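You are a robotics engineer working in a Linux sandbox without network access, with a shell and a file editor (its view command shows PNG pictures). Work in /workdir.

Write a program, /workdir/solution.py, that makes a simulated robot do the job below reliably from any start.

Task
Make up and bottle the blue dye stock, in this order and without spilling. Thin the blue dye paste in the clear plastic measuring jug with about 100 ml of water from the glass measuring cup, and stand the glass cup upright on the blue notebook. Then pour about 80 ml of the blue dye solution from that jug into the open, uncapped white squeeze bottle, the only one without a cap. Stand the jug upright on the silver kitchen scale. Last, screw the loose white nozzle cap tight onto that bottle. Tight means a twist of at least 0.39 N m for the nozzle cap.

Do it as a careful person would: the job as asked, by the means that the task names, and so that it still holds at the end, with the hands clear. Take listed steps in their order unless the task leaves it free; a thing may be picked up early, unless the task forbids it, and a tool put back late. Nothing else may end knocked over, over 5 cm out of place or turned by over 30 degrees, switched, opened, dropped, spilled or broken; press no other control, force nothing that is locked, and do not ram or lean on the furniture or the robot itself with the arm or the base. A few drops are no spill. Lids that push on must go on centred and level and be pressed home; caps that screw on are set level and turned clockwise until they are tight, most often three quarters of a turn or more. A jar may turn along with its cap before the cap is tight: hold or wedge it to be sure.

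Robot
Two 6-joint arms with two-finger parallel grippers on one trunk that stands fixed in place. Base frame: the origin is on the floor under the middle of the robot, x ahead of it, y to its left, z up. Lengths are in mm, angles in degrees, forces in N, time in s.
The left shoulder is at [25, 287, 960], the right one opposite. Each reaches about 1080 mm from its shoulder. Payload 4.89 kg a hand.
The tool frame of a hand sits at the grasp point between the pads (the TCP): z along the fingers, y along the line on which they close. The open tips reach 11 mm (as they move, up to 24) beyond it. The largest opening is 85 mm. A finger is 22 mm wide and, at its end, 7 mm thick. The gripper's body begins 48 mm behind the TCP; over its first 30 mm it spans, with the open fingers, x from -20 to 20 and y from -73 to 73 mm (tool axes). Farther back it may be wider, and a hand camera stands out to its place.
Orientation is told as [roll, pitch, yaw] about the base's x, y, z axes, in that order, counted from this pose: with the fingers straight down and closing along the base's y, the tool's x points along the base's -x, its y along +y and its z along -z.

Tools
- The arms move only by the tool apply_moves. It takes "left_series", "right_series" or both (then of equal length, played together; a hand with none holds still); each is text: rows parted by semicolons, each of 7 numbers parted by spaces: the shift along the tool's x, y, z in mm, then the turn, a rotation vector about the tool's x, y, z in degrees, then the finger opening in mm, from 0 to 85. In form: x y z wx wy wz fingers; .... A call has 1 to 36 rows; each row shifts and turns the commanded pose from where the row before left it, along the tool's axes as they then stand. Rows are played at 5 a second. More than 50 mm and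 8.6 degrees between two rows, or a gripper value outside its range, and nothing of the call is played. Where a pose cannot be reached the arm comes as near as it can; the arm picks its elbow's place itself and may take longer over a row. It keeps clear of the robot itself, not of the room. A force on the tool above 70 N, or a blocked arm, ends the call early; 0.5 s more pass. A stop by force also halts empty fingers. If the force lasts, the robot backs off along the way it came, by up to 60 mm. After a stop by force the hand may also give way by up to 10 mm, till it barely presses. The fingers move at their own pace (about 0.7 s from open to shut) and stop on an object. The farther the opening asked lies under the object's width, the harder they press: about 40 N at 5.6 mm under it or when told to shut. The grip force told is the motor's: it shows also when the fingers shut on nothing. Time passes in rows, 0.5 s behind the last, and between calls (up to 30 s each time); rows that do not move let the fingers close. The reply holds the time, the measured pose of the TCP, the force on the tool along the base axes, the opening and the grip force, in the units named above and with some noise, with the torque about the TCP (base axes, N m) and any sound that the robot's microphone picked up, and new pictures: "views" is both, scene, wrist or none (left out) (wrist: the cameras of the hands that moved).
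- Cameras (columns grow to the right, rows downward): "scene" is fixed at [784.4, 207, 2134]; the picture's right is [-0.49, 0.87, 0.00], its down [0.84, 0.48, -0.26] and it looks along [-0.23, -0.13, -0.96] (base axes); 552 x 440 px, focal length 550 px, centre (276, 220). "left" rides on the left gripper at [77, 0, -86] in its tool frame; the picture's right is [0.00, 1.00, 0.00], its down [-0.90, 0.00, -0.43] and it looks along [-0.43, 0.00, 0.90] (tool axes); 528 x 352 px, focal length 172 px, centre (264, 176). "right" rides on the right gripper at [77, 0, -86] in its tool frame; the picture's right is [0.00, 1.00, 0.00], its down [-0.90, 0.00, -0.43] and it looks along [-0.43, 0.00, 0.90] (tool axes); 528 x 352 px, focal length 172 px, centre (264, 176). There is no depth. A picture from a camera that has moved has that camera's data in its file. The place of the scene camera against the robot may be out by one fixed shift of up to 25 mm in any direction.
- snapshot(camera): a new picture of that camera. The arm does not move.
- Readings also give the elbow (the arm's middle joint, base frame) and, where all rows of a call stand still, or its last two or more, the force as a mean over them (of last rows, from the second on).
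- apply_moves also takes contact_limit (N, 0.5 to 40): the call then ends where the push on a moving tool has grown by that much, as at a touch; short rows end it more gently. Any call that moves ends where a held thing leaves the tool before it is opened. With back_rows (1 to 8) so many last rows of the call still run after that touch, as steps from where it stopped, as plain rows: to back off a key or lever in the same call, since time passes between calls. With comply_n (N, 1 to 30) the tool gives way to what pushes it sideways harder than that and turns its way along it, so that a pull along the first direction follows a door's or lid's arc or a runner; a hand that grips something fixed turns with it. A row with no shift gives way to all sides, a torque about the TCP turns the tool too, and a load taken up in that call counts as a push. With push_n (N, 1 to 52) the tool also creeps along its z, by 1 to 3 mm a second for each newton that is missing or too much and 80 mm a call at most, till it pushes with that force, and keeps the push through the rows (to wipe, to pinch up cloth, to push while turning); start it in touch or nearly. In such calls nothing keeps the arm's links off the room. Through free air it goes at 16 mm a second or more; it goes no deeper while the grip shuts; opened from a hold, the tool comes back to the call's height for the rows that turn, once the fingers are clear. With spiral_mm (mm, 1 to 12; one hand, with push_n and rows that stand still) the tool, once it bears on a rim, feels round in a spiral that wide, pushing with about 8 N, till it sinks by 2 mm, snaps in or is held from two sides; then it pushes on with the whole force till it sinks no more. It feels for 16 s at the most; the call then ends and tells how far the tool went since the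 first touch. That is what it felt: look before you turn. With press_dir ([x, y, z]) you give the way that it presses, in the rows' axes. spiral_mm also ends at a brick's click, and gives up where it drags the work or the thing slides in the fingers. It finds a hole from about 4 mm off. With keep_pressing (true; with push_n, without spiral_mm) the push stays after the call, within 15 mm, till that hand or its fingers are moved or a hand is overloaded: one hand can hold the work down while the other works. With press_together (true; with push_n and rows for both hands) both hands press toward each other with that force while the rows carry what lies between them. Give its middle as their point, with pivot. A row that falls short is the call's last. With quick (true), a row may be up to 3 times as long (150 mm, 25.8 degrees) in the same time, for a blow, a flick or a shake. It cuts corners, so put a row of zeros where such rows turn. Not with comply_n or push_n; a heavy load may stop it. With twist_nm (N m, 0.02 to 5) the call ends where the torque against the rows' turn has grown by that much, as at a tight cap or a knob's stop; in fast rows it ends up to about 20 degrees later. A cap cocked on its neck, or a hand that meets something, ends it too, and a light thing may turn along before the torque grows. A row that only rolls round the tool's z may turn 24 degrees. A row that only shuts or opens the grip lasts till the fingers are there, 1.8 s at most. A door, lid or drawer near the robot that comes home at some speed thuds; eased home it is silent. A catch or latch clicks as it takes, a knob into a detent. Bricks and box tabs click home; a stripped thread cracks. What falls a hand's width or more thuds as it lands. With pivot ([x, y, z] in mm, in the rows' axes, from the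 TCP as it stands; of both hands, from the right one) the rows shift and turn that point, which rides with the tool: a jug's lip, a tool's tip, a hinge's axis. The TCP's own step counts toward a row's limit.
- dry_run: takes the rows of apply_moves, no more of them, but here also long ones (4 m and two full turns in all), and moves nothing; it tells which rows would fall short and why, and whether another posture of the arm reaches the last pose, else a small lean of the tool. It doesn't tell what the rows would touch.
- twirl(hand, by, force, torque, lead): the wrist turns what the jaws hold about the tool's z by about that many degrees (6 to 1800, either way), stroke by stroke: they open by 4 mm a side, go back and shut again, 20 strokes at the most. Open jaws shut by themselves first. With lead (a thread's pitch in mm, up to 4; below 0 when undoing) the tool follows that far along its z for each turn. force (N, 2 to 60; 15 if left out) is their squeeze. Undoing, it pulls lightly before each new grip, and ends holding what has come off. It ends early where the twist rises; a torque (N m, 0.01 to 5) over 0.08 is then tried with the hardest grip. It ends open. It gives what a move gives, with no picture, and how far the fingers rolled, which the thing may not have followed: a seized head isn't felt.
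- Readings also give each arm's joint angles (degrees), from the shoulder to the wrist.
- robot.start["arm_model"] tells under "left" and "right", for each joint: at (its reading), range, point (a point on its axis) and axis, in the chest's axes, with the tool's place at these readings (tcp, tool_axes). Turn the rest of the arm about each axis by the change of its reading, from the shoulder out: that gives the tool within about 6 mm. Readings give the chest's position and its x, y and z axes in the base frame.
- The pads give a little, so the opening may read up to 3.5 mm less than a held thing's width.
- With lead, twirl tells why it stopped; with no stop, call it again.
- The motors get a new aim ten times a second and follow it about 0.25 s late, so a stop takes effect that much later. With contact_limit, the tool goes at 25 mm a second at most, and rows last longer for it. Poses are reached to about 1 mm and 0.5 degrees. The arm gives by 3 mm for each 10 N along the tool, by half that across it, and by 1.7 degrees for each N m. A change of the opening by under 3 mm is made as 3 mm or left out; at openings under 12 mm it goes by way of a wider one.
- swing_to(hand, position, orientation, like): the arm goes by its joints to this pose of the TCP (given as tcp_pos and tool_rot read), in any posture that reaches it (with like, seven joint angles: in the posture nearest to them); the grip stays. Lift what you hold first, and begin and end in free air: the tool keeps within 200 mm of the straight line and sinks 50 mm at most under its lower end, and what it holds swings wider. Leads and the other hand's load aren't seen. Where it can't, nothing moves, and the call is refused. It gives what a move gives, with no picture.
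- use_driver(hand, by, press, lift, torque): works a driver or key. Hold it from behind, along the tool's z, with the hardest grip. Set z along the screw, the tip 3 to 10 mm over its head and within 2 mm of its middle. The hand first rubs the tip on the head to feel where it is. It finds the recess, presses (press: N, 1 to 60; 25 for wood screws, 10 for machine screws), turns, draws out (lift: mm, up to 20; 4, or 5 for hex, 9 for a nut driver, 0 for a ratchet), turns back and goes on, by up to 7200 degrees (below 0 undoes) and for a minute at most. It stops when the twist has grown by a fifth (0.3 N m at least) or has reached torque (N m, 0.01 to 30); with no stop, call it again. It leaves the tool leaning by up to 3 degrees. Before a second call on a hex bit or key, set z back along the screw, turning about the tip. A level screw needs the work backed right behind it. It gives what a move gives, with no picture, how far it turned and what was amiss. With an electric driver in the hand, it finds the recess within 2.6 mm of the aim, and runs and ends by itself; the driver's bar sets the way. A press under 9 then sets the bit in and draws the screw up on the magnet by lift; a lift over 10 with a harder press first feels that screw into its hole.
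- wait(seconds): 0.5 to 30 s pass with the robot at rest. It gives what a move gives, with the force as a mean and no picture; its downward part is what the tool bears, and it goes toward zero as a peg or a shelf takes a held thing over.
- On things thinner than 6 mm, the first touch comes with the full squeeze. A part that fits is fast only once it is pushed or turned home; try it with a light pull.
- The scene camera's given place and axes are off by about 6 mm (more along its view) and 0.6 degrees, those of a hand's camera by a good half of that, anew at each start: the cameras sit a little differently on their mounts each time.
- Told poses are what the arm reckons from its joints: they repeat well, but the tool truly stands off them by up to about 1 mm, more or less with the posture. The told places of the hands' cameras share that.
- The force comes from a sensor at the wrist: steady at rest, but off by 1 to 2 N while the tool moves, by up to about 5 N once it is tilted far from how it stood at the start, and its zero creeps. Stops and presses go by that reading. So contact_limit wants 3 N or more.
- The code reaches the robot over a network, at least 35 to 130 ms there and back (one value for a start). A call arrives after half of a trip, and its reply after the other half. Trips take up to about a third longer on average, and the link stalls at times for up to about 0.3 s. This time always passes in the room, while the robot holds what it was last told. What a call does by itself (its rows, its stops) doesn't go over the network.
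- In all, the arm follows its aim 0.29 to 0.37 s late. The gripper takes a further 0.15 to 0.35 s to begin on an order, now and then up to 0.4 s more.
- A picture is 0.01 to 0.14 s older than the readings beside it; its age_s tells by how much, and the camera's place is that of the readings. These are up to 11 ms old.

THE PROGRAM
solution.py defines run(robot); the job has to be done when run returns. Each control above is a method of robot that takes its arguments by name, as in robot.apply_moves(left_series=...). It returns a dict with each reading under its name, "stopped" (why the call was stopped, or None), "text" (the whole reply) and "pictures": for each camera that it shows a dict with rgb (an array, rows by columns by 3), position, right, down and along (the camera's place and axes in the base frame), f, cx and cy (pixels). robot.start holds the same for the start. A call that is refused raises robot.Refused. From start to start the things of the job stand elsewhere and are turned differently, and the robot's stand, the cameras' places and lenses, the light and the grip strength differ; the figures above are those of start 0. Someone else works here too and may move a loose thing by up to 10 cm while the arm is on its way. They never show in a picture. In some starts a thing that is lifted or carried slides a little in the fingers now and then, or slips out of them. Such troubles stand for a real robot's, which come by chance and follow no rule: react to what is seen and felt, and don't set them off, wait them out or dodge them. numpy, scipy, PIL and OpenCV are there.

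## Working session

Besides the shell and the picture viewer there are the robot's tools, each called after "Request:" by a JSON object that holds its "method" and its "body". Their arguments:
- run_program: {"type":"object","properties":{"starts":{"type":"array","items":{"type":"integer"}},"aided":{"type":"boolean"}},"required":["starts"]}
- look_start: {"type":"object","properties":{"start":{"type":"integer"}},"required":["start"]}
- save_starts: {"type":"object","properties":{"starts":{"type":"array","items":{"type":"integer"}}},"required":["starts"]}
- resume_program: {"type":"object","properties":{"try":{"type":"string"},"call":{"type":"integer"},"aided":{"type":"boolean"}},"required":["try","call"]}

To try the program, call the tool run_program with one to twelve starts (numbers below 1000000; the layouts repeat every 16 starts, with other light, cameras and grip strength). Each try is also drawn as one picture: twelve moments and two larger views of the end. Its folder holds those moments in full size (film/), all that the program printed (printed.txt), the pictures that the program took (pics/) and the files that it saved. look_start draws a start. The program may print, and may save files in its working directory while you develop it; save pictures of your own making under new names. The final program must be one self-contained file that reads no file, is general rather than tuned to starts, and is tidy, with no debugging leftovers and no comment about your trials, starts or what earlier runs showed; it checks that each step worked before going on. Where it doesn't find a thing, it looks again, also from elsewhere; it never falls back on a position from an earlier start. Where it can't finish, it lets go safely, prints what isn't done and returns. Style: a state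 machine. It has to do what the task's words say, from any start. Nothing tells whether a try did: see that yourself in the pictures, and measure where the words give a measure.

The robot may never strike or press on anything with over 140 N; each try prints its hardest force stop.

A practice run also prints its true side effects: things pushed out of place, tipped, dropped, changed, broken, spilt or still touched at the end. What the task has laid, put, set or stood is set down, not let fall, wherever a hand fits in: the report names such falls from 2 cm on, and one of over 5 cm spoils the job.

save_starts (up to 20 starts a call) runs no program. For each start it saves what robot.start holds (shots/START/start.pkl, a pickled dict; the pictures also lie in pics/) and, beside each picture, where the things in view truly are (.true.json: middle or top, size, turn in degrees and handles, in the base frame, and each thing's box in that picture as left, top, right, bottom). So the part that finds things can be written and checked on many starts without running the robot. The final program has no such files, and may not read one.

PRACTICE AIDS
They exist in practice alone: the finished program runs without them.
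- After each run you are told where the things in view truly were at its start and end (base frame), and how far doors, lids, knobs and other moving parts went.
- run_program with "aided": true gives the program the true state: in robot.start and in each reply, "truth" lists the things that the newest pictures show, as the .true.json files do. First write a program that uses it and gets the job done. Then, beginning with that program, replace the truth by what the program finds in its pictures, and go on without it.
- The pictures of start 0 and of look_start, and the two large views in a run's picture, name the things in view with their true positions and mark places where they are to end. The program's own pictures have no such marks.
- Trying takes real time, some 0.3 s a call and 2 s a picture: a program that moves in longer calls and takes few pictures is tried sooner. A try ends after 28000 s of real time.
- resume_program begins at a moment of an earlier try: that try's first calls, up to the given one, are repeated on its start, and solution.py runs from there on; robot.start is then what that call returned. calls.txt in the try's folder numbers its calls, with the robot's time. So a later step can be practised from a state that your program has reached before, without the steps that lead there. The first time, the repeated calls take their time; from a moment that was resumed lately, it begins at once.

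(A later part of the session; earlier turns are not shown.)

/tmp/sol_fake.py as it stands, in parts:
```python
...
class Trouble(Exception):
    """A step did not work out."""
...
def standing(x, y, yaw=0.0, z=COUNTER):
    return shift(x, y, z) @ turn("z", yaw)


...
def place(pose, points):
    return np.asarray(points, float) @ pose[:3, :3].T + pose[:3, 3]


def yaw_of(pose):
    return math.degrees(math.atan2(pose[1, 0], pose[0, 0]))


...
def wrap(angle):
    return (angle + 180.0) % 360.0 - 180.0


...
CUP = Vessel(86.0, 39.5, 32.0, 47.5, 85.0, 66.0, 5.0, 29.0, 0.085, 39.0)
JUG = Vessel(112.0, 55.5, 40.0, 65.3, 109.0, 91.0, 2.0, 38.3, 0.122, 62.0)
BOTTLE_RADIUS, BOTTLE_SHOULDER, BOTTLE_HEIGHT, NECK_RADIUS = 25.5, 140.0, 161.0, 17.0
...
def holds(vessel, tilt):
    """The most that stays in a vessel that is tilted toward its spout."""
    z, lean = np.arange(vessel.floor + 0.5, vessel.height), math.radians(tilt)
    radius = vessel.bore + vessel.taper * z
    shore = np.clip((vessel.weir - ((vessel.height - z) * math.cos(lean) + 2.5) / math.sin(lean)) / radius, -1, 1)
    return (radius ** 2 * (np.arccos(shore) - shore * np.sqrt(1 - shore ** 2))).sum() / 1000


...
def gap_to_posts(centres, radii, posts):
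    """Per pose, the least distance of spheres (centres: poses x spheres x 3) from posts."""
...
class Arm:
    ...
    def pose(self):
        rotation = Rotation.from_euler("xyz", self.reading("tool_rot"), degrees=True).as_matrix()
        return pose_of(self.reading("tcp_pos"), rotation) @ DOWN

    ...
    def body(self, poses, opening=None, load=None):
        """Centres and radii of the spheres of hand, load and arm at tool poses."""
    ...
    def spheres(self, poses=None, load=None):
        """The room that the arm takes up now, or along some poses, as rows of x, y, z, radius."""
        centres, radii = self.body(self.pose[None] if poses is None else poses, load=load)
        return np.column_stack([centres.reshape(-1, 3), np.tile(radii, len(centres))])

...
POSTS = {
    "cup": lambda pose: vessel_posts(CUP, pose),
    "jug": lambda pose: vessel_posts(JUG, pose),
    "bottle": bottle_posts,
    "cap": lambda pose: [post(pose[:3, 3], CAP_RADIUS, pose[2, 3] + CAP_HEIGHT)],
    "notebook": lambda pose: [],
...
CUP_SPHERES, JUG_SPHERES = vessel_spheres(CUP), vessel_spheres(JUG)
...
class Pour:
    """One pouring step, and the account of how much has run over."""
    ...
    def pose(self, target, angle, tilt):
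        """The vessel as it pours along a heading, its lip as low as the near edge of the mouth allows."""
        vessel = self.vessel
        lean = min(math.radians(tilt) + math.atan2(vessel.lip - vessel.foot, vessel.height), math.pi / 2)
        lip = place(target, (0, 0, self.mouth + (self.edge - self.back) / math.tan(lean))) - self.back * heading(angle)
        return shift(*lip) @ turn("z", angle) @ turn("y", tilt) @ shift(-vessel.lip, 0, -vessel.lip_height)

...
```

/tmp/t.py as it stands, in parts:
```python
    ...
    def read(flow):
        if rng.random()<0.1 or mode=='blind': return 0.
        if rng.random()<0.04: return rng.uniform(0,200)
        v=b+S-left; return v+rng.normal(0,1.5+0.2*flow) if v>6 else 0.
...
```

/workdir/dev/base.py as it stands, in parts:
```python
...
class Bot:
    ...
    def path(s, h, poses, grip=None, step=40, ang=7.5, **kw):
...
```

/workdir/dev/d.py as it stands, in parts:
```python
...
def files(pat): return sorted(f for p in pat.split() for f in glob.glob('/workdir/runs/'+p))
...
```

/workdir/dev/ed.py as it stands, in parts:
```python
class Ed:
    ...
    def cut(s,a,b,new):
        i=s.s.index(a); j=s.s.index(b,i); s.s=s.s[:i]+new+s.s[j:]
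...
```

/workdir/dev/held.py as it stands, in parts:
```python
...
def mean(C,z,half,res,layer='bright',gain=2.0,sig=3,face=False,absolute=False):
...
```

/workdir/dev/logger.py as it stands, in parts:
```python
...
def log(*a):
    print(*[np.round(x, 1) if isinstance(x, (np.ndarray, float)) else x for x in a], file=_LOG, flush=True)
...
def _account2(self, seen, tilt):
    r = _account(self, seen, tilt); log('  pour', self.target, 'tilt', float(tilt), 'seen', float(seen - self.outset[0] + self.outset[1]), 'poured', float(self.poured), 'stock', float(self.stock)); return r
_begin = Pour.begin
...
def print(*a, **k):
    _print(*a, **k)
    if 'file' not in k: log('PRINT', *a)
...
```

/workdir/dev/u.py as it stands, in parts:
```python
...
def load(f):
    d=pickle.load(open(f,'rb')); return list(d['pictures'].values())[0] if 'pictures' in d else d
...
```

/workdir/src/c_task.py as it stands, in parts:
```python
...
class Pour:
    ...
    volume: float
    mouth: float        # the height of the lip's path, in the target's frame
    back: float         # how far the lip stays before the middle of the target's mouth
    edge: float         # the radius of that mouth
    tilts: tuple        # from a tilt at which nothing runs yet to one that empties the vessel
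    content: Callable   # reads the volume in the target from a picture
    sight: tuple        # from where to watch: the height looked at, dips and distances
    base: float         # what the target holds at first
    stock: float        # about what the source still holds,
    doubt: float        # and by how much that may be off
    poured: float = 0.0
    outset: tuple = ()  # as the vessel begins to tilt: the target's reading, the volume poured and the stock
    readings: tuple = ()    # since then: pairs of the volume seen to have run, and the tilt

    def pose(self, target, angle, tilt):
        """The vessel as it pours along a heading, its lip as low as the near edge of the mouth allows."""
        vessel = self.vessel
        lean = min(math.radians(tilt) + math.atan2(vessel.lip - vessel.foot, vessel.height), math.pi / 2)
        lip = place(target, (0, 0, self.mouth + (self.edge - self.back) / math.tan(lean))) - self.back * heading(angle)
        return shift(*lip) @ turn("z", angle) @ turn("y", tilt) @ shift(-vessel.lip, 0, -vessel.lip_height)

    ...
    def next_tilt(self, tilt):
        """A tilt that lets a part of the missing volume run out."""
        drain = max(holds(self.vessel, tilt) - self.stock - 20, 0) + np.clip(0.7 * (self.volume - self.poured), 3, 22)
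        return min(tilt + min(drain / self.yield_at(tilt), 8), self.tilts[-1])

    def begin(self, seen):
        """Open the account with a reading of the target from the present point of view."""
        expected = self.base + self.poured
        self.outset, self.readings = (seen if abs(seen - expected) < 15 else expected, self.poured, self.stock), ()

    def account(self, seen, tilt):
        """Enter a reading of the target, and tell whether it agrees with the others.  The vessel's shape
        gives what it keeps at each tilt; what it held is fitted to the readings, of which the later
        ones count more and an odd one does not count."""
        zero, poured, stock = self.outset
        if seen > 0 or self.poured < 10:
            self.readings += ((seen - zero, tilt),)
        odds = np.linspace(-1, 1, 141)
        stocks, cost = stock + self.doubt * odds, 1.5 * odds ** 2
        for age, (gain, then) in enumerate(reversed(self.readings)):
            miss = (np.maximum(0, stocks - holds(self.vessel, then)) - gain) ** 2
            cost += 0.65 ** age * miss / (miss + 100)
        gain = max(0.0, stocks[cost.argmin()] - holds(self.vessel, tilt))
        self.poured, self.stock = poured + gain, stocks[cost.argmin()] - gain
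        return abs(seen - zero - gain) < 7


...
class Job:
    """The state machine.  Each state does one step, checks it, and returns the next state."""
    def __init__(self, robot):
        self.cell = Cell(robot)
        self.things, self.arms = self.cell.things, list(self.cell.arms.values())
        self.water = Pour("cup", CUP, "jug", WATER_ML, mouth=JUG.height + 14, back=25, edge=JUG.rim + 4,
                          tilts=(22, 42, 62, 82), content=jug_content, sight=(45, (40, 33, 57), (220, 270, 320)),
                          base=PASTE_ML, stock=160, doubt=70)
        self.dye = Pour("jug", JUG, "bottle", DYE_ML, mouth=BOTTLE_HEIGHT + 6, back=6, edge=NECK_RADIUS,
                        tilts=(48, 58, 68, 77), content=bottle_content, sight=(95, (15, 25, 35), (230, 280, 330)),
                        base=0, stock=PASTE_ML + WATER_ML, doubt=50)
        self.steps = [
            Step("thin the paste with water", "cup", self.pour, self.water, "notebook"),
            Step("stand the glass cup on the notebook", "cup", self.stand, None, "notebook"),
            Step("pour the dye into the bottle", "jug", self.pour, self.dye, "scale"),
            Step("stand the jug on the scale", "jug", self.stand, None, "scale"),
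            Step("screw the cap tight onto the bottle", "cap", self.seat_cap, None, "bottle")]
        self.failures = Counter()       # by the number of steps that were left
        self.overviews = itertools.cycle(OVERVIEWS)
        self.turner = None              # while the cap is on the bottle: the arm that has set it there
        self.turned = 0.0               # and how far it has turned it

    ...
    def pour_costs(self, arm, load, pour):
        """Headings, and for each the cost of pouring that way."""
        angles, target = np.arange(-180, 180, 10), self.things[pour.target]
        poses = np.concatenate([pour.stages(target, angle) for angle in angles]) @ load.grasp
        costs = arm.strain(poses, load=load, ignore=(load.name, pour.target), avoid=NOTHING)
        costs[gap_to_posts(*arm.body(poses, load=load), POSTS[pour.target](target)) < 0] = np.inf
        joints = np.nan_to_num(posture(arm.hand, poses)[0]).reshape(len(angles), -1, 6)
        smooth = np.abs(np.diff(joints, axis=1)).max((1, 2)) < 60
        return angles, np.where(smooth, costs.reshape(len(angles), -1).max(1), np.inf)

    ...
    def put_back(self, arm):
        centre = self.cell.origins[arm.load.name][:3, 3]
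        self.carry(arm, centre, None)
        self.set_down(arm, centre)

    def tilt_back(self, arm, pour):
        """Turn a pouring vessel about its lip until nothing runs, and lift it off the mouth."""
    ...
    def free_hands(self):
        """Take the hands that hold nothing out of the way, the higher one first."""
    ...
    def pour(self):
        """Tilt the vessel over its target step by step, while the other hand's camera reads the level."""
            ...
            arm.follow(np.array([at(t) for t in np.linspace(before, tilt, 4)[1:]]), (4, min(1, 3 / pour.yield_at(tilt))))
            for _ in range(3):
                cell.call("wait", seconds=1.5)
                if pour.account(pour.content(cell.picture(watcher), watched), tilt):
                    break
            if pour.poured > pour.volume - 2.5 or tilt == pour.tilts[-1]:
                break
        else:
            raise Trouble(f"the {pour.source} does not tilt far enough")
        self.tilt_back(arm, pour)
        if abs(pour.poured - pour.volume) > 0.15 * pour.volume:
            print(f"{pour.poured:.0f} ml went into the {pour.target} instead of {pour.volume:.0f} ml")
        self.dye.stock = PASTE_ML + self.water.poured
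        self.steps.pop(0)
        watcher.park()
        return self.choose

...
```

View /workdir/dev/a.png

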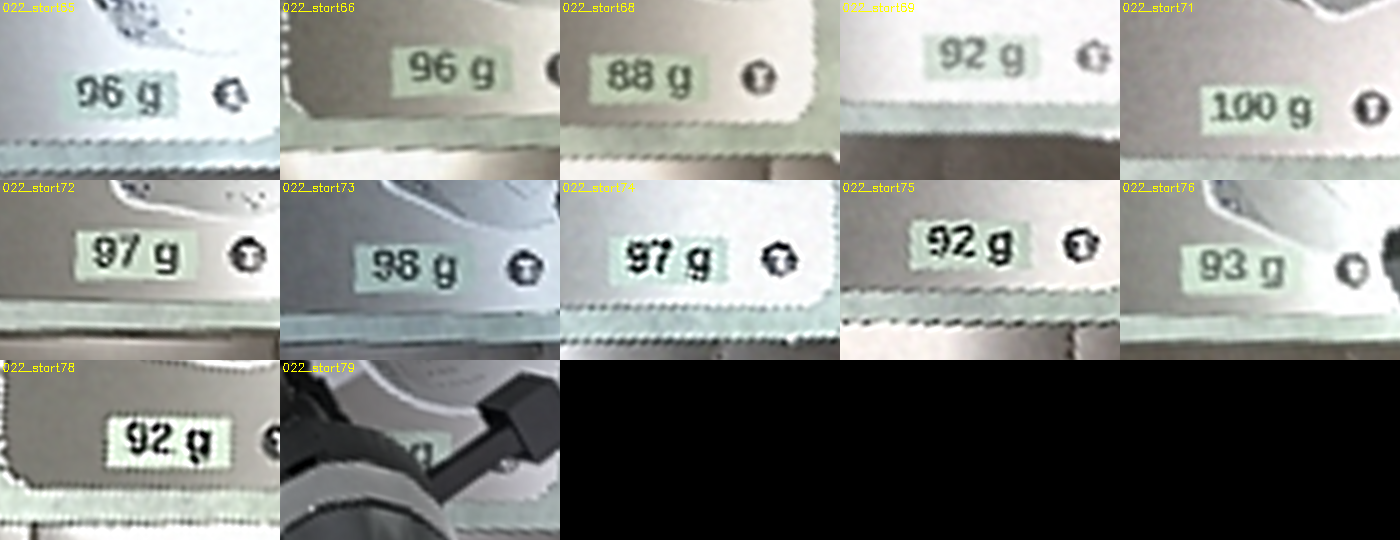

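```bash
cd /workdir; cat dev/mont.py dev/sc.py
```

```text
import sys, pickle, numpy as np, cv2, glob
# usage: mont.py out cols scale crop(x0,y0,x1,y1 or -) files...
out, cols, sc, crop = sys.argv[1], int(sys.argv[2]), float(sys.argv[3]), sys.argv[4]
ims=[]
for f in sys.argv[5:]:
    if f.endswith('.pkl'):
        d=pickle.load(open(f,'rb')); p=d['pictures'] if 'pictures' in d else {'a':d.get('shot',d)}
        im=list(p.values())[0]['rgb'][:,:,::-1]
    else: im=cv2.imread(f)
    if crop!='-':
        x0,y0,x1,y1=map(int,crop.split(',')); im=im[y0:y1,x0:x1]
    im=cv2.resize(im,None,fx=sc,fy=sc,interpolation=cv2.INTER_CUBIC if sc>=1 else cv2.INTER_AREA)
    cv2.putText(im,f.split('/')[-2].split('start')[-1]+':'+f.split('/')[-1][:-4][:22],(3,14),0,0.45,(0,255,255),1); ims.append(im)
H=max(i.shape[0] for i in ims);W=max(i.shape[1] for i in ims)
ims=[cv2.copyMakeBorder(i,0,H-i.shape[0],0,W-i.shape[1],0) for i in ims]
while len(ims)%cols: ims.append(np.zeros_like(ims[0]))
cv2.imwrite(out,np.vstack([np.hstack(ims[i:i+cols]) for i in range(0,len(ims),cols)]))
import sys; sys.path.insert(0,'/workdir/dev')
from d import *
ims=[]
for r in files(sys.argv[1]):
    if not os.path.exists(r+'/scale.pkl'): continue
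    d=pickle.load(open(r+'/scale.pkl','rb')); s=d['shot']; T=d['scale']
    P=pose_of(s['position'],np.array([s['right'],s['down'],s['along']]).T); p=Picture(s,P); p.rgb=np.float32(s['rgb'])
    im=flat(p,place(T,(-104,0,18)),-T[:3,1],T[:3,0],(-70,70),(-45,45),0.5)
    ims.append(label(im,r.split('/')[-1]))
tile(ims,min(5,len(ims)))
```

```bash
cd /workdir; R=runs/022_start66; python3 dev/mont.py dev/a.png 4 0.75 - $R/013_* $R/016_* $R/018_* $R/020_* $R/022_* $R/026_* $R/031_* $R/037_* $R/015_* $R/019_* $R/027_* $R/034_*
```

```text
(no output)
```

View /workdir/dev/a.png

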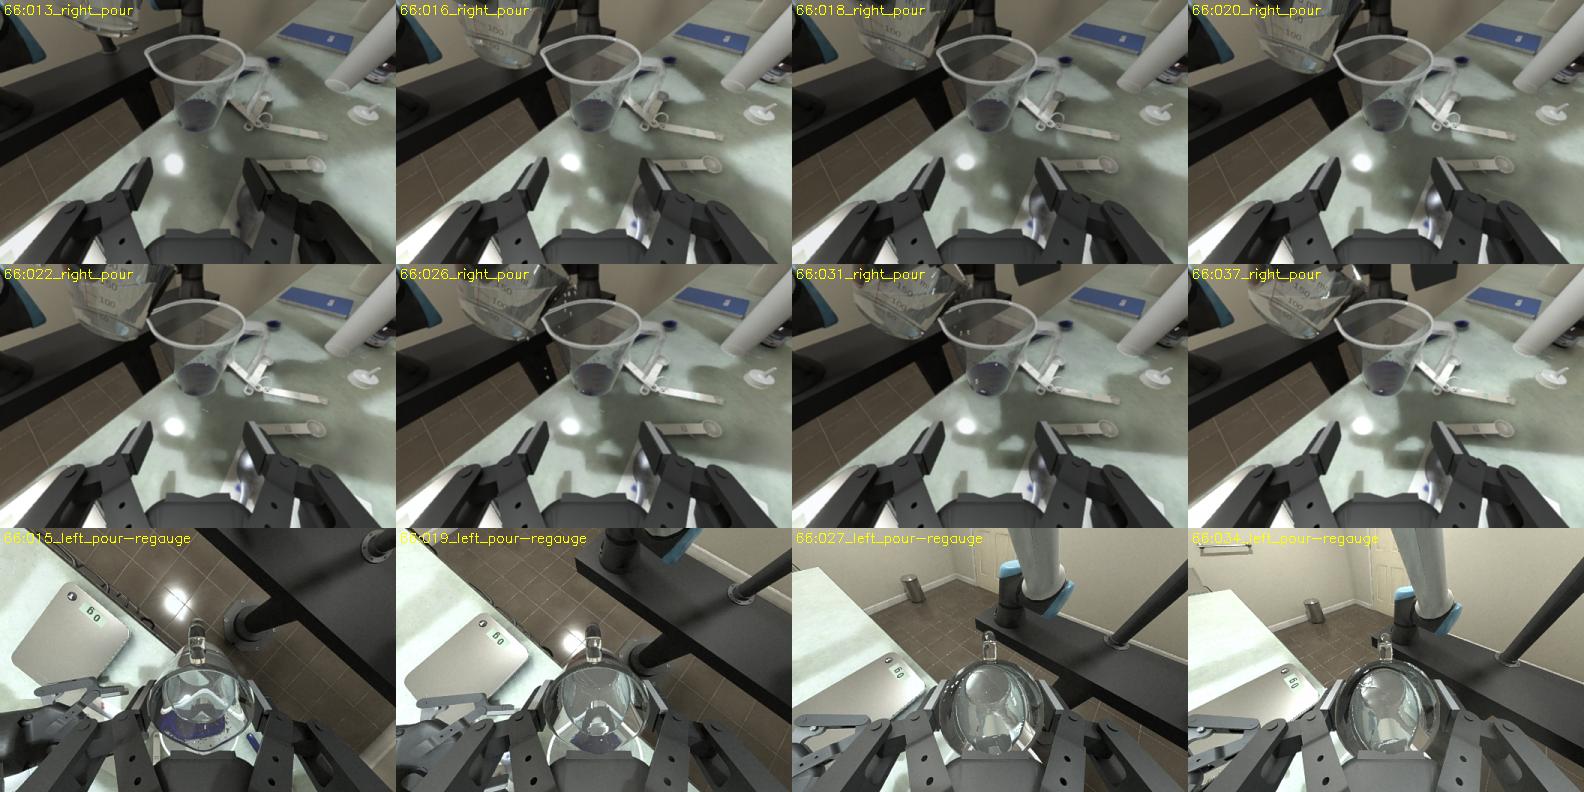

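```bash
cd /workdir; cat dev/d.py | head -40; cat > /tmp/g.py <<'EOF'
import sys; sys.path.insert(0,'/workdir/dev')
from d import *
def gaps(vessel,spheres,target_posts,p,angles):
    T=standing(0,0,0)
    for a in angles:
        poses=np.array([p.pose(T,a,t) for t in np.linspace(p.tilts[0],p.tilts[-1],7)])
        c=spheres[:,:3]@poses[:,:3,:3].transpose(0,2,1)+poses[:,None,:3,3]
        print(a,np.round(gap_to_posts(c,spheres[:,3],target_posts(T)),1), np.round([place(q,(vessel.lip,0,vessel.lip_height))[2]-900 for q in poses]))
for mouth,edge,back in ((JUG.height+14,JUG.rim+4,25),(JUG.height+16,JUG.lip+4,25),(JUG.height+16,JUG.lip+4,20)):
    print(mouth,edge,back)
    p=Pour("cup", CUP, "jug", 100, mouth=mouth, back=back, edge=edge,tilts=(22, 42, 62, 82), content=None, sight=None, base=27, stock=160, doubt=70)
    gaps(CUP,CUP_SPHERES,POSTS['jug'],p,(0,20,45,90,140,160,180))
p=Pour("jug", JUG, "bottle", 80, mouth=BOTTLE_HEIGHT+6, back=6, edge=NECK_RADIUS,tilts=(48, 58, 68, 77), content=None, sight=None, base=27, stock=160, doubt=70)
gaps(JUG,JUG_SPHERES,POSTS['bottle'],p,(0,))
print([ (t,round(holds(CUP,t))) for t in range(30,90,5)]); print([(t,round(holds(JUG,t))) for t in range(50,80,2)])
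EOF
python3 /tmp/g.py
cat > /tmp/h.py <<'EOF'
import sys; sys.path.insert(0,'/workdir/dev')
from d import *
import re
for r in files('02[0-2]*')+files('01[7-9]*'):
    fs=sorted(glob.glob(r+'/*_pour.pkl'))
    if len(fs)<3: continue
    d=pickle.load(open(fs[2],'rb'))
    h=[h for h in d['loads'] if d['loads'][h]]
    if not h or d['loads'][h[0]][0]!='cup': continue
    h=h[0]; P=d['tools'][h]@inv(d['loads'][h][1]); J=d['things']['jug']
    L=open(r+'/log.txt').read()
    print(r.split('/')[-1],h,'rel heading',round(wrap(yaw_of(P)-yaw_of(J))),re.findall(r'take \w+ cup \[(\d+)',L),re.findall(r'grip \((?:\S+), (\S+)\) \(\S+, (\S+)\)',L)[:1],re.findall(r'MOVED.*jug.*',L)[:1])
EOF
python3 /tmp/h.py
```

```text
import sys, pickle, glob, os
import numpy as np
np.set_printoptions(precision=1,suppress=True,linewidth=190)
exec(compile(''.join(open('/workdir/src/'+f).read() for f in ('a_core.py','b_vision.py')),'sol','exec'))
MOUNTS=pickle.load(open('/workdir/dev/mounts.pkl','rb')) if os.path.exists('/workdir/dev/mounts.pkl') else {}
def rec(f):
    d=pickle.load(open(f,'rb')); d['pic']=Picture(d['shot'],d['tools'][d['cam']]@MOUNTS[f.split('/')[-2],d['cam']] if (f.split('/')[-2],d['cam']) in MOUNTS else d['pose']); d['pic'].rgb=np.float32(d['shot']['rgb']); d['run']=f.split('/')[-2]; d['tag']=f.split('/')[-2].replace('_start',':')[1:]+':'+f.split('/')[-1][:3]; return d
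def true(d,n):
    t=d['truth'][n]
    if n=='scale': return standing(*t['top'][:2],t['yaw']+90)
    o={'cup':12.2,'jug':17.5}.get(n,0)*heading(t['yaw'])
    return standing(t['centre'][0]+o[0],t['centre'][1]+o[1],t['yaw'],t['foot_top_z'][0])
def flat(p,o,ex,ey,xr,yr,res,img=None):
    xs=np.arange(xr[0],xr[1],res); ys=np.arange(yr[1],yr[0],-res)
    uv=p.project(vec(*o)+xs[None,:,None]*vec(*ex)+ys[:,None,None]*vec(*ey)).astype(np.float32)
    return cv2.remap(np.ascontiguousarray(p.rgb[:,:,::-1]) if img is None else img,uv[...,0],uv[...,1],cv2.INTER_CUBIC).clip(0,255).astype(np.uint8)
def upright(p,o,xr,yr,res,img=None):
    v=o-p.eye; a=math.degrees(math.atan2(v[1],v[0])); return flat(p,o,heading(a-90),(0,0,1),xr,yr,res,img)
def label(im,t):
    im=np.ascontiguousarray(im if im.ndim==3 else np.dstack([im]*3)); cv2.putText(im,t,(2,11),0,0.38,(0,255,255),1); return im
def tile(ims,cols,out='/workdir/dev/a.png'):
    H=max(i.shape[0] for i in ims);W=max(i.shape[1] for i in ims)
    ims=[cv2.copyMakeBorder(i,0,H-i.shape[0],0,W-i.shape[1],0) for i in ims]
    while len(ims)%cols: ims.append(np.zeros_like(ims[0]))
    cv2.imwrite(out,np.vstack([np.hstack(ims[i:i+cols]) for i in range(0,len(ims),cols)]))
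def files(pat): return sorted(f for p in pat.split() for f in glob.glob('/workdir/runs/'+p))
_W={}
def world(run):
    """start poses of all things in a run (aided runs)"""
    if run not in _W:
        F=sorted(glob.glob(f'/workdir/runs/{run}/[0-9]*.pkl')); W={}
        for f in F:
            d=pickle.load(open(f,'rb'))
            for n in d['truth']:
                if n not in W: W[n]=true(d,n)
            if len(W)==6: break
        for n in W: W[n][2,3]=COUNTER
        _W[run]=W
    return _W[run]
def truth_of(d,n,f=''):
126.0 59.5 25
022_start65 left rel heading 178 ['8'] [('42.2', '0.0')] []
022_start66 left rel heading -172 ['8'] [('23.9', '0.0')] ['MOVED call 87 stand/regauge jug [ 565. -111.  956.    0.] -> [ 577. -101.  956.    0.] -149.0']
022_start68 left rel heading -163 ['8'] [('25.6', '0.1')] ['MOVED call 75 stand/regauge jug [ 615. -111.  956.    0.] -> [ 618. -107.  956.    0.] -148.0']
022_start69 left rel heading -171 ['8'] [('33.0', '0.0')] []
022_start71 left rel heading -122 ['8'] [('33.6', '0.1')] []
022_start72 left rel heading -110 ['6'] [('35.7', '0.1')] []
022_start73 left rel heading -172 ['8'] [('27.7', '0.1')] []
022_start74 left rel heading 167 ['8'] [('28.9', '0.1')] []
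022_start75 left rel heading -113 ['8', '2'] [('43.3', '0.1')] []
022_start76 left rel heading -172 ['6'] [('39.1', '0.1')] ['MOVED call 79 stand/regauge jug [565. -61. 956.   0.] -> [568. -59. 956.   0.] -149.0']
022_start78 left rel heading -180 ['8'] [('41.2', '0.0')] []
022_start79 left rel heading -99 ['8', '17'] [('27.5', '0.1')] ['MOVED call 87 stand/regauge jug [ 615. -111.  956.    0.] -> [ 614. -108.  956.    0.] -150.0']
017_start0 left rel heading 168 ['12'] [('39.2', '0.0')] []
017_start13 left rel heading -173 ['8'] [('38.2', '0.0')] []
017_start3 left rel heading -32 ['12'] [('42.0', '0.0')] []
017_start6 left rel heading -101 ['2'] [('42.4', '0.0')] []Traceback (most recent call last):
  File "/tmp/g.py", line 11, in <module>
    p=Pour("cup", CUP, "jug", 100, mouth=mouth, back=back, edge=edge,tilts=(22, 42, 62, 82), content=None, sight=None, base=27, stock=160, doubt=70)
      ^^^^
NameError: name 'Pour' is not defined
```

```bash
cd /workdir; sed -i "s|^def gaps|exec(open('/workdir/src/c_task.py').read())\ndef gaps|" /tmp/g.py; python3 /tmp/g.py; R=runs/022_start79; python3 dev/lg.py '022_start79' | cut -c1-200; R=runs/022_start76; python3 dev/mont.py dev/a.png 4 1.3 60,0,360,200 $(ls $R/0[1-3]*_right_pour.pkl | sed -n '1p;3p;6p;9p') $(ls runs/022_start68/0[1-3]*_right_pour.pkl | sed -n '1p;3p;6p;9p') $(ls runs/022_start79/0[1-3]*_right_pour.pkl | sed -n '1p;3p;6p;9p') $(ls runs/022_start75/0[1-3]*_right_pour.pkl | sed -n '1p;3p;6p;8p')
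```

```text
126.0 59.5 25
0 [ -3.7 -11.   -5.2  -0.9   3.6   9.4  14.4] [181. 164. 153. 144. 137. 131. 126.]
20 [-3.1 -2.4  0.6  5.1 10.3 14.3 14.4] [181. 164. 153. 144. 137. 131. 126.]
45 [11.6 12.6 14.3 14.4 15.5 14.6 14.4] [181. 164. 153. 144. 137. 131. 126.]
90 [11.6 12.6 14.3 14.4 15.5 14.6 14.4] [181. 164. 153. 144. 137. 131. 126.]
140 [11.6 12.6 14.3 14.4 15.5 14.6 14.4] [181. 164. 153. 144. 137. 131. 126.]
160 [ 7.8 11.3 13.1 14.1 15.1 14.6 14.4] [181. 164. 153. 144. 137. 131. 126.]
180 [ 2.   4.9  7.  10.1 11.6 13.  14.4] [181. 164. 153. 144. 137. 131. 126.]
128.0 69.3 25
0 [13.8  1.8 -1.3  3.9  8.7 12.7 16.4] [198. 177. 162. 151. 142. 134. 128.]
20 [14.4  4.2  7.2 10.7 14.4 17.2 16.4] [198. 177. 162. 151. 142. 134. 128.]
45 [21.1 21.  21.2 20.7 20.1 17.9 16.4] [198. 177. 162. 151. 142. 134. 128.]
90 [21.1 21.  21.2 20.7 20.1 17.9 16.4] [198. 177. 162. 151. 142. 134. 128.]
140 [21.1 21.  21.2 20.7 20.1 17.9 16.4] [198. 177. 162. 151. 142. 134. 128.]
160 [18.5 18.9 19.8 20.4 19.5 17.9 16.4] [198. 177. 162. 151. 142. 134. 128.]
180 [15.2 14.  15.4 15.7 16.7 16.3 16.4] [198. 177. 162. 151. 142. 134. 128.]
128.0 69.3 20
0 [21.7  7.4  2.5  3.3  8.3 13.3 16.4] [206. 182. 166. 154. 144. 135. 128.]
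20 [22.4  8.4  6.5 10.7 14.  17.1 16.4] [206. 182. 166. 154. 144. 135. 128.]
45 [24.8 21.7 21.5 21.2 19.5 18.4 16.4] [206. 182. 166. 154. 144. 135. 128.]
90 [24.8 21.7 21.5 21.2 19.5 18.4 16.4] [206. 182. 166. 154. 144. 135. 128.]
140 [24.8 21.7 21.5 21.2 19.5 18.4 16.4] [206. 182. 166. 154. 144. 135. 128.]
160 [23.7 17.7 19.9 19.9 19.5 18.4 16.4] [206. 182. 166. 154. 144. 135. 128.]
180 [21.9 13.  14.5 16.  16.4 16.8 16.4] [206. 182. 166. 154. 144. 135. 128.]
0 [5.3 6.  6.6 7.2 7.6 7.  6.4] [173. 172. 171. 170. 169. 168. 167.]
[(30, 200), (35, 184), (40, 166), (45, 146), (50, 123), (55, 98), (60, 74), (65, 52), (70, 34), (75, 18), (80, 6), (85, 0)]
[(50, 234), (52, 208), (54, 182), (56, 158), (58, 135), (60, 114), (62, 94), (64, 76), (66, 59), (68, 44), (70, 31), (72, 20), (74, 11), (76, 4), (78, 1)]
##### 022_start79
 see 6 survey cap 0.36 0.29 0.26 0.24 err [1.5 0.7 0. ] stale
 call 23 fetch/take (left hand): the held thing left the tool; the commanded pose is now the measured one [] [] [ 724.7 172.6 1034.2] [ 360.2 -399.7 1200.1]
PRINT fetch: the cup slipped out of the left hand
 MOVED call 28 fetch/inspect/spot/view cup [726. 159. 943. 0.] -> [742. 160. 943. 0.] 96.0
 gauge 11 cup 0.50 [ 1.5 -0. -0.7 0.2 6.2 0.2]
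 HELD call 38 cup err [ 2.3 3.8 -0.3 -6.1] tilt 6.1 z 966.1 w 79.6
 see 13 pour/confirm jug 0.47 0.41 err [-1.2 -1. 4.8]
 HELD call 44 cup err [ 2.1 4. -0.3 -3. ] tilt 19.0 z 1042.4 w 79.6
 base 29.8
     30.0:2(0) 38.0:1(0) 44.0:8(8) 49.2:32(31) 53.7:47(51) 58.0:74(74)
 HELD call 75 cup err [ 3.8 5.1 -0.6 -4.9] tilt 61.9 z 1039.6 w 79.6
     61.9:86(89) 63.6:93(95) 64.5:95(97)
 MOVED call 87 stand/regauge jug [ 615. -111. 956. 0.] -> [ 614. -108. 956. 0.] -150.0
 gauge 35 cup 0.45 [ 0.5 0.1 -0.6 0.8 -0.6 -0.2]
 HELD call 91 cup err [3.5 4.8 0.7 7.9] tilt 0.1 z 1002.3 w 79.6
 gauge 39 cup 0.56 [ 0.7 -0.3 -2.6 -0.4 -1.4 -0.2]
 see 40 stand/inspect cup 0.53 0.52 err [-2.6 1.5 5. ]
 HELD call 121 jug err [ -5.8 -0.3 -11.9 10.8] tilt 45.2 z 1063.4 w 22.9
 base 0.0
 gauge 48 jug 0.74 [-3.2 0.2 -5.3 0.1 9.2 -0.1]
 HELD call 125 jug err [ 0.1 -0.2 2.7 2.1] tilt 47.9 z 1048.7 w 22.9
     56.0:0 59.1:13(12) 61.2:29(30) 63.6:51 65.9:64(68) 67.0:72(73) 67.6:77(78)
 HELD call 160 jug err [-0.5 0.5 -0.4 4.6] tilt 0.4 z 1006.3 w 22.9
 gauge 66 jug 0.47 [-1.9 0.4 -1.5 -0.4 2.5 -0.1]
 HELD call 165 jug err [-1.1 -0.3 3.2 1.9] tilt 0.1 z 929.8 w 22.9
 gauge 71 cap 0.56 [-0. -0. 0. -0. 0. 0.]
 gauge 75 cap 0.67 [-0. -0. 0. -0. 0. 0.]
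 gauge 76 cap 0.65 [-0. -0. 0. -0. 0. 0.]
 gauge 77 cap 0.66 [-0. -0. 0. -0. 0. 0.]
 call 205 seat_cap (left hand):  [] [] [ 755.7 20. 1086.7] [757.2 16.4 970. ]
 gauge 78 cap 0.67 [-0. -0. 0. -0. 0. 0.]
 call 207 seat_cap/play (left hand): it sank and bears again, or is held from two sides; the commanded pose is now th [] [] [ 756.3 20.4 1081.2] [757. 16.4 970. ]
  twirl 140.0 2  twirl 140.0 2  twirl 140.0 2 call 226 tighten_cap/twist_cap the twist at the wrist rose to the torque asked for [] [] [ 757.9 18.5 1075.5] [756.8 16.5 970. ]
  twirl 46.0 2 call 230 tighten_cap/twist_cap the twist at the wrist rose to the torque asked for [] [] [ 757.1 17.6 1075.9] [756.8 16.5 970. ]
  twirl 1.0 2PRINT done
end cpu 57.8 calls 237 pics 78
```

View /workdir/dev/a.png

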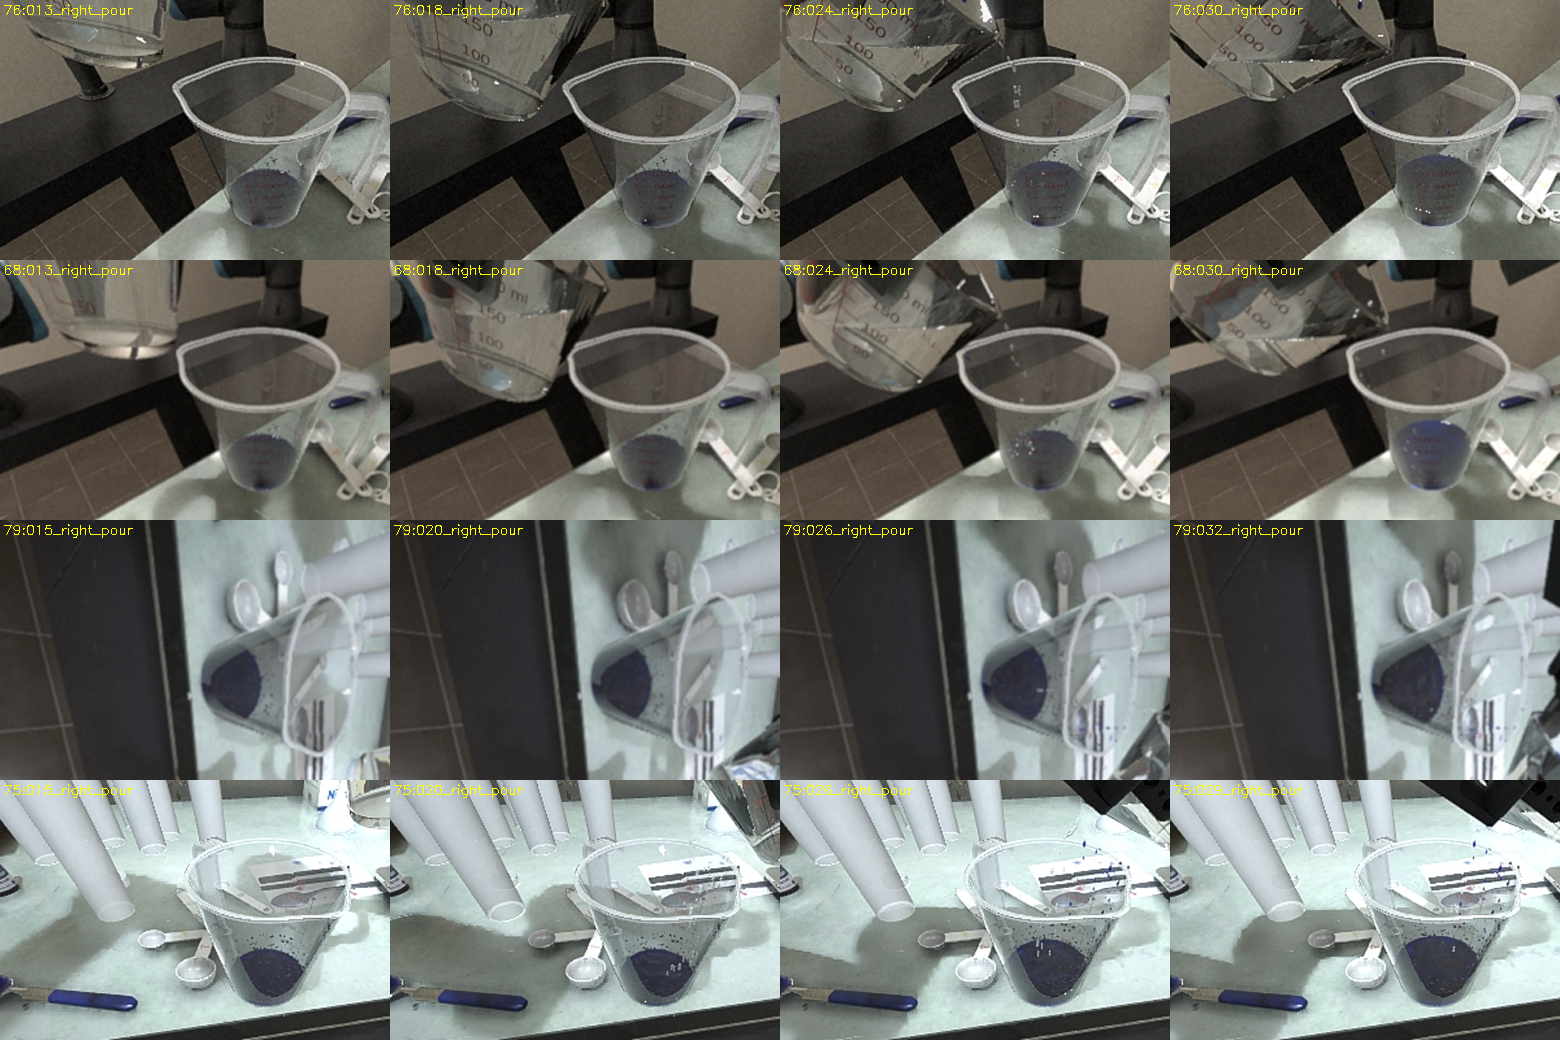

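```bash
cd /workdir; cat > /tmp/e.py <<'EOF'
import sys; sys.path.insert(0,'/workdir/dev')
from ed import Ed
with Ed('src/c_task.py') as e:
    e('''    stock: float        # about what the source still holds,
    doubt: float        # and by how much that may be off
    poured: float = 0.0
    outset: tuple = ()  # as the vessel begins to tilt: the target's reading, the volume poured and the stock
''','''    stock: float        # about what the source holds at first,
    doubt: float        # and by how much that may be off
    poured: float = 0.0
    left: float = 0.0   # in the source, as far as its tilt tells
    outset: tuple = ()  # as the vessel begins to tilt: the target's reading and the volume poured
''')
    e('holds(self.vessel, tilt) - self.stock - 20','holds(self.vessel, tilt) - self.left - 20')
    e('''        self.outset, self.readings = (seen if abs(seen - expected) < 15 else expected, self.poured, self.stock), ()
''','''        self.outset = seen if abs(seen - expected) < 18 else expected, self.poured
        self.left, self.readings = self.stock - self.poured, ()
''')
    e.cut('''        gives what it keeps at each tilt; what''','''        return abs(seen - zero - gain) < 7''','''        gives what it keeps at each tilt; what it held is fitted to the readings.  The later ones count
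        more; a single odd one does not count, but repeated ones overrule all else."""
        zero, poured = self.outset
        if seen > 0 or self.poured < 10:
            self.readings += ((seen - zero, tilt),)
        odds = np.linspace(-2.5, 2.5, 301)
        stocks, cost = self.stock - poured + self.doubt * odds, 0.9 * odds ** 2 / (odds ** 2 + 0.6)
        for age, (gain, then) in enumerate(reversed(self.readings)):
            miss = (np.maximum(0, stocks - holds(self.vessel, then)) - gain) ** 2
            cost += 0.65 ** age * miss / (miss + 100)
        gain = max(0.0, stocks[cost.argmin()] - holds(self.vessel, tilt))
        self.poured, self.left = poured + gain, stocks[cost.argmin()] - gain
''')
    e('mouth=JUG.height + 14, back=25, edge=JUG.rim + 4','mouth=JUG.height + 15, back=25, edge=JUG.lip + 4')
    e('''        costs[gap_to_posts(*arm.body(poses, load=load), POSTS[pour.target](target)) < 0] = np.inf
''','''        gaps = gap_to_posts(*arm.body(poses, load=load), POSTS[pour.target](target))
        costs += np.where(gaps > 3, 8 * np.maximum(0, 16 - gaps), np.inf)
''')
    e('''        else:
            raise Trouble(f"the {pour.source} does not tilt far enough")
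        self.tilt_back(arm, pour)
        if abs(pour.poured - pour.volume) > 0.15 * pour.volume:
            print(''','''        self.tilt_back(arm, pour)
        if pour.poured < 0.88 * pour.volume:    # to go on, take a new hold of the vessel
            self.free_hands()
            self.put_back(arm)
            raise Trouble(f"only {pour.poured:.0f} ml have run into the {pour.target}")
        if pour.poured > 1.15 * pour.volume:
            print(''')
EOF
python3 /tmp/e.py; cat dev/ed.py; sed -n '/def begin/,/^# -----/p' src/c_task.py; sed -i "s/'stock', float(self.stock)); return r/'stock', float(self.left)); return r/" dev/logger.py; cat dev/lt.py; cat dev/fk.sh; cat dev/fake.py
```

```text
class Ed:
    def __init__(s,f): s.f='/workdir/'+f; s.s=open(s.f).read()
    def __enter__(s): return s
    def __call__(s,a,b):
        assert s.s.count(a)==1,(a,s.s.count(a)); s.s=s.s.replace(a,b)
    def cut(s,a,b,new):
        i=s.s.index(a); j=s.s.index(b,i); s.s=s.s[:i]+new+s.s[j:]
    def __exit__(s,t,*a):
        if t is None: open(s.f,'w').write(s.s)
    def begin(self, seen):
        """Open the account with a reading of the target from the present point of view."""
        expected = self.base + self.poured
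        self.outset = seen if abs(seen - expected) < 18 else expected, self.poured
        self.left, self.readings = self.stock - self.poured, ()

    def account(self, seen, tilt):
        """Enter a reading of the target, and tell whether it agrees with the others.  The vessel's shape
        gives what it keeps at each tilt; what it held is fitted to the readings.  The later ones count
        more; a single odd one does not count, but repeated ones overrule all else."""
        zero, poured = self.outset
        if seen > 0 or self.poured < 10:
            self.readings += ((seen - zero, tilt),)
        odds = np.linspace(-2.5, 2.5, 301)
        stocks, cost = self.stock - poured + self.doubt * odds, 0.9 * odds ** 2 / (odds ** 2 + 0.6)
        for age, (gain, then) in enumerate(reversed(self.readings)):
            miss = (np.maximum(0, stocks - holds(self.vessel, then)) - gain) ** 2
            cost += 0.65 ** age * miss / (miss + 100)
        gain = max(0.0, stocks[cost.argmin()] - holds(self.vessel, tilt))
        self.poured, self.left = poured + gain, stocks[cost.argmin()] - gain
        return abs(seen - zero - gain) < 7


# ---------------------------------------------------------------- the job
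import sys; sys.path.insert(0,'/workdir/dev')
from lv import *
name=sys.argv[2]; V={'jug':CUP,'bottle':JUG}[name]
for r in files(sys.argv[1]):
    row=[]; base=None
    for d,T in levels(r,name):
        h=[h for h,l in d['loads'].items() if l][0]; tl=tilt_of(d['tools'][h]@inv(d['loads'][h][1]))
        v=(jug_content if name=='jug' else bottle_content)(d['pic'],T)
        if base is None:
            base=v or 0; e=d['pic'].eye-place(T,(0,0,45 if name=='jug' else 95)); row.append('dip %2.0f d %3.0f base %3.0f |'%(math.degrees(math.atan2(e[2],norm(e[:2]))),norm(e),base)); continue
        row.append('%.0f:--'%tl if v is None else '%.0f:%.0f'%(tl,v-base)+('=%.0f'%(v-base+holds(V,tl)) if v-base>12 else ''))
    if row: print('%-7s'%r.split('/')[-1].replace('_start',':')[1:],' '.join(row))
#!/bin/sh
cd /workdir; export OMP_NUM_THREADS=1 OPENBLAS_NUM_THREADS=1
timeout 560 python3 dev/fake.py 'range(0,8)' $1 > /tmp/f1.txt 2>&1 &
timeout 560 python3 dev/fake.py 'range(8,16)' $1 > /tmp/f2.txt 2>&1; wait; cat /tmp/f1.txt /tmp/f2.txt | cut -c1-${2:-230}
"""kinematic stand-in for the robot: tests planning only. usage: fake.py starts [seed for moved things]"""
import sys, os, pickle, json, copy, io, contextlib, time
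import numpy as np
src=''.join(open('/workdir/'+f).read() for f in ('src/a_core.py','src/b_vision.py','src/c_task.py'))
exec(compile(src,'sol','exec'))
open('/tmp/sol_fake.py','w').write(src)
NAMES={'glass measuring cup':'cup','plastic measuring jug':'jug','notebook':'notebook','kitchen scale pan':'scale','squeeze bottle':'bottle'}
def layout(s):
    T={}
    for t in json.load(open(f'/workdir/shots/{s}/pics/000_scene.true.json'))['things']:
        n=NAMES.get(t['name'])
        if not n: continue
        if n=='scale': T[n]=standing(*t['top'][:2],0)
        else: T[n]=standing(*(np.array(t['centre'][:2])+{'cup':12.2,'jug':17.5}.get(n,0)*heading(t['yaw'])[:2]),t['yaw'])
        if n=='jug': off=np.array(t['centre'][:2])-(565,-61)
    T['cap']=standing(*(off+(790,130))); O=[]
    for p in ((902,-31),(917,86),(907,269),(964,171),(978,62)): O+=bottle_posts(standing(*(off+p)),CAPPED_HEIGHT)
    for p in ((802,300),(826,377),(851,479),(829,525)): O.append(post(off+p,21,COUNTER+58))
    return T,O,off
def disturb(T,O,off,rng):
    R={'cup':50,'jug':58,'bottle':28,'cap':21,'notebook':105,'scale':110}
    n=rng.choice(['cup','jug','bottle','cap'])
    for _ in range(500):
        p=shift(*(rng.uniform(40,100)*heading(rng.uniform(0,360))))@T[n]@turn('z',rng.uniform(-30,30))
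        if p[0,3]<off[0]+505+40: continue
        if all(apart(p,T[k])>R[n]+R[k] for k in T if k!=n) and all(norm(p[:2,3]-o[:2])>R[n]+o[2]+3 for o in O):
            T[n]=p; return n
class Fake:
    class Refused(Exception): pass
    def __init__(s,start):
        s.start=pickle.load(open(f'/workdir/shots/{start}/start.pkl','rb')); s.r={k:v for k,v in s.start.items() if k!='pictures'}; s.rows=0; s.calls=0; s.mingap=(99,None)
    def put(s,h,T):
        s.r[h+'_tcp_pos']=T[:3,3]; s.r[h+'_tool_rot']=Rotation.from_matrix((T@inv(DOWN))[:3,:3]).as_euler('xyz',degrees=True)
        s.r[h+'_joint angles']=np.insert(posture(h,T[None])[0][0],2,0)
    def apply_moves(s,contact_limit=None,**kw):
        h='left' if 'left_series' in kw else 'right'; a=s.cell.arms[h]; T=a.pose; stopped=None
        rows=np.array([r.split() for r in kw[h+'_series'].split(';')],float); assert len(rows)<=36
        for r in rows:
            T=T@nudge(r); s.rows+=1
            if slack(posture(h,T[None])[0])[0]<-3: print('   UNREACHABLE',h,T[:3,3].round(),posture(h,T[None])[0].round())
            if contact_limit and a.load:
                z=(T@inv(a.load.grasp))[2,3]
                if z<(900 if apart(T@inv(a.load.grasp),s.job.cell.origins[a.load.name])<3 else {'cup':913,'jug':918,'cap':1057}[a.load.name]): stopped='touch'; break
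        s.calls+=1; s.put(h,T); o=rows[-1,6]
        s.r[h+'_grip_width']=49.7 if o==42 else o if o else a.load.width if a.load else {85:78.5,50:22.8,22:6,58:37.7}[a.spread]
        return dict(s.r,stopped=stopped)
    def snapshot(s,camera): return dict(pictures=s.start['pictures'],stopped=None)
    def wait(s,seconds): return dict(s.r,stopped=None)
    def twirl(s,**kw):
        s.tw=getattr(s,'tw',0)+1; return dict(s.r,**{'fingers rolled':10 if s.tw>3 else 140},stopped='the twist at the wrist rose to the torque asked for' if s.tw>3 else None)
def attempt(start,seed=None,verbose=False):
    T,O,off=layout(start); moved=disturb(T,O,off,np.random.default_rng(seed*16+start)) if seed is not None else None
    def survey(self,views):
        for a in self.arms.values(): self.overview(a,OVERVIEWS[0]+(OVERVIEWS[1] if start==0 else []))
        self.things.update(T); self.capped=[standing(*(off+p)) for p in ((902,-31),(917,86),(907,269),(964,171))]
    Cell.survey=survey; Cell.spot=lambda self,name,arm,reach=0: self.things[name]; Cell.regauge=lambda self,arm: 0
    G=globals(); G['true_mount']=lambda v: NOMINAL_MOUNT; G['slipped']=lambda p,n,t,g: (g,1)
    r=Fake(start); job=Job(r); r.cell=job.cell; r.job=job; job.water.content=lambda p,t: 27+max(0,165-holds(CUP,max(1,tilt_of(job.cell.holder('cup').held_pose)))); job.dye.content=lambda p,t: max(0,127-holds(JUG,max(1,tilt_of(job.cell.holder('jug').held_pose)))); t=time.process_time()
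    if os.path.exists('/workdir/dev/fake_hooks.py'): exec(open('/workdir/dev/fake_hooks.py').read(),globals(),dict(job=job,r=r))
    take=job.take
    def take2(arm,load): print('[',arm.hand[0],load.name,[i for i,(c,l) in enumerate(LOADS[load.name]) if l is load][0],end=']'); take(arm,load)
    job.take=take2
    out=io.StringIO()
    with contextlib.redirect_stdout(out): job.run()
    print(start,seed,moved,moved and T[moved][:2,3].round(),'rows',r.rows,'calls',r.calls,'cpu',round(time.process_time()-t,1),out.getvalue().strip().replace('\n',' | ')[:400],flush=True)
if __name__=='__main__':
    for seed in (eval(sys.argv[2]) if len(sys.argv)>2 else [None]):
        for s in eval(sys.argv[1]): attempt(s,seed)
```

```bash
cd /workdir; cat > dev/ps.py <<'EOF'
import sys; sys.path.insert(0,'/workdir/dev')
from d import *
exec(open('/workdir/src/c_task.py').read())
class R:
    start={}
def sim(kind,rng,mode):
    j=Job(R); p=j.water if kind=='water' else j.dye
    S=rng.uniform(135,200) if kind=='water' else rng.uniform(115,135); V=p.vessel; base=p.base+(rng.uniform(-4,14) if kind=='water' else 0)
    err=rng.normal(0,2); got=0; n=0
    def read(flow):
        if rng.random()<0.06: return 0.0 if rng.random()<0.7 else rng.uniform(0,130)
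        if kind=='dye' and (got<4 or (flow<4 and rng.random()<0.4)): return 0.0
        return base+got*rng.normal(1,0.02)+rng.normal(0,2)
    p.begin(base); tilt=p.tilts[0]; drift=rng.uniform(-3,-1.5) if mode=='creep' else 0
    for _ in range(30):
        tilt=p.next_tilt(tilt); err=max(err+drift,-17 if kind=='water' else -9)
        if mode=='jump' and rng.random()<0.15: err+=rng.choice([-1,1])*(5 if kind=='water' else 2)
        new=max(got,S-holds(V,max(5,tilt+err))); flow=new-got; got=new; n+=1
        for k in range(3):
            if p.account(read(flow if k==0 else flow*0.3**k),tilt): break
        if p.poured>p.volume-2.5 or tilt==p.tilts[-1]: break
    return got,p.poured,n
rng=np.random.default_rng(1)
for kind in ('water','dye'):
    for mode in ('plain','creep','jump'):
        r=np.array([sim(kind,rng,mode) for _ in range(300)]); v=100 if kind=='water' else 80; ok=r[:,1]>0.88*v
        print(kind,mode,'pct',np.percentile(r[ok,0],[0,1,5,50,95,99,100]),'short',(~ok).sum(),'steps',r[:,2].mean())
EOF
python3 dev/ps.py
```

```text
water plain pct [ 94.   95.4  96.6  99.1 102.3 103.6 104.9] short 0 steps 7.91
water creep pct [ 85.5  87.3  90.6 101.6 109.8 111.6 114.6] short 25 steps 10.3
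water jump pct [ 91.5  93.4  96.2 100.  119.  124.2 139.3] short 0 steps 7.92
dye plain pct [ 0.  72.9 76.5 79.1 83.2 85.2 88.5] short 0 steps 6.863333333333333
dye creep pct [ 0.   0.  72.  81.4 89.5 90.7 90.9] short 20 steps 7.933333333333334
dye jump pct [ 0.  67.3 75.6 80.2 92.9 95.3 99.2] short 0 steps 6.916666666666667
```

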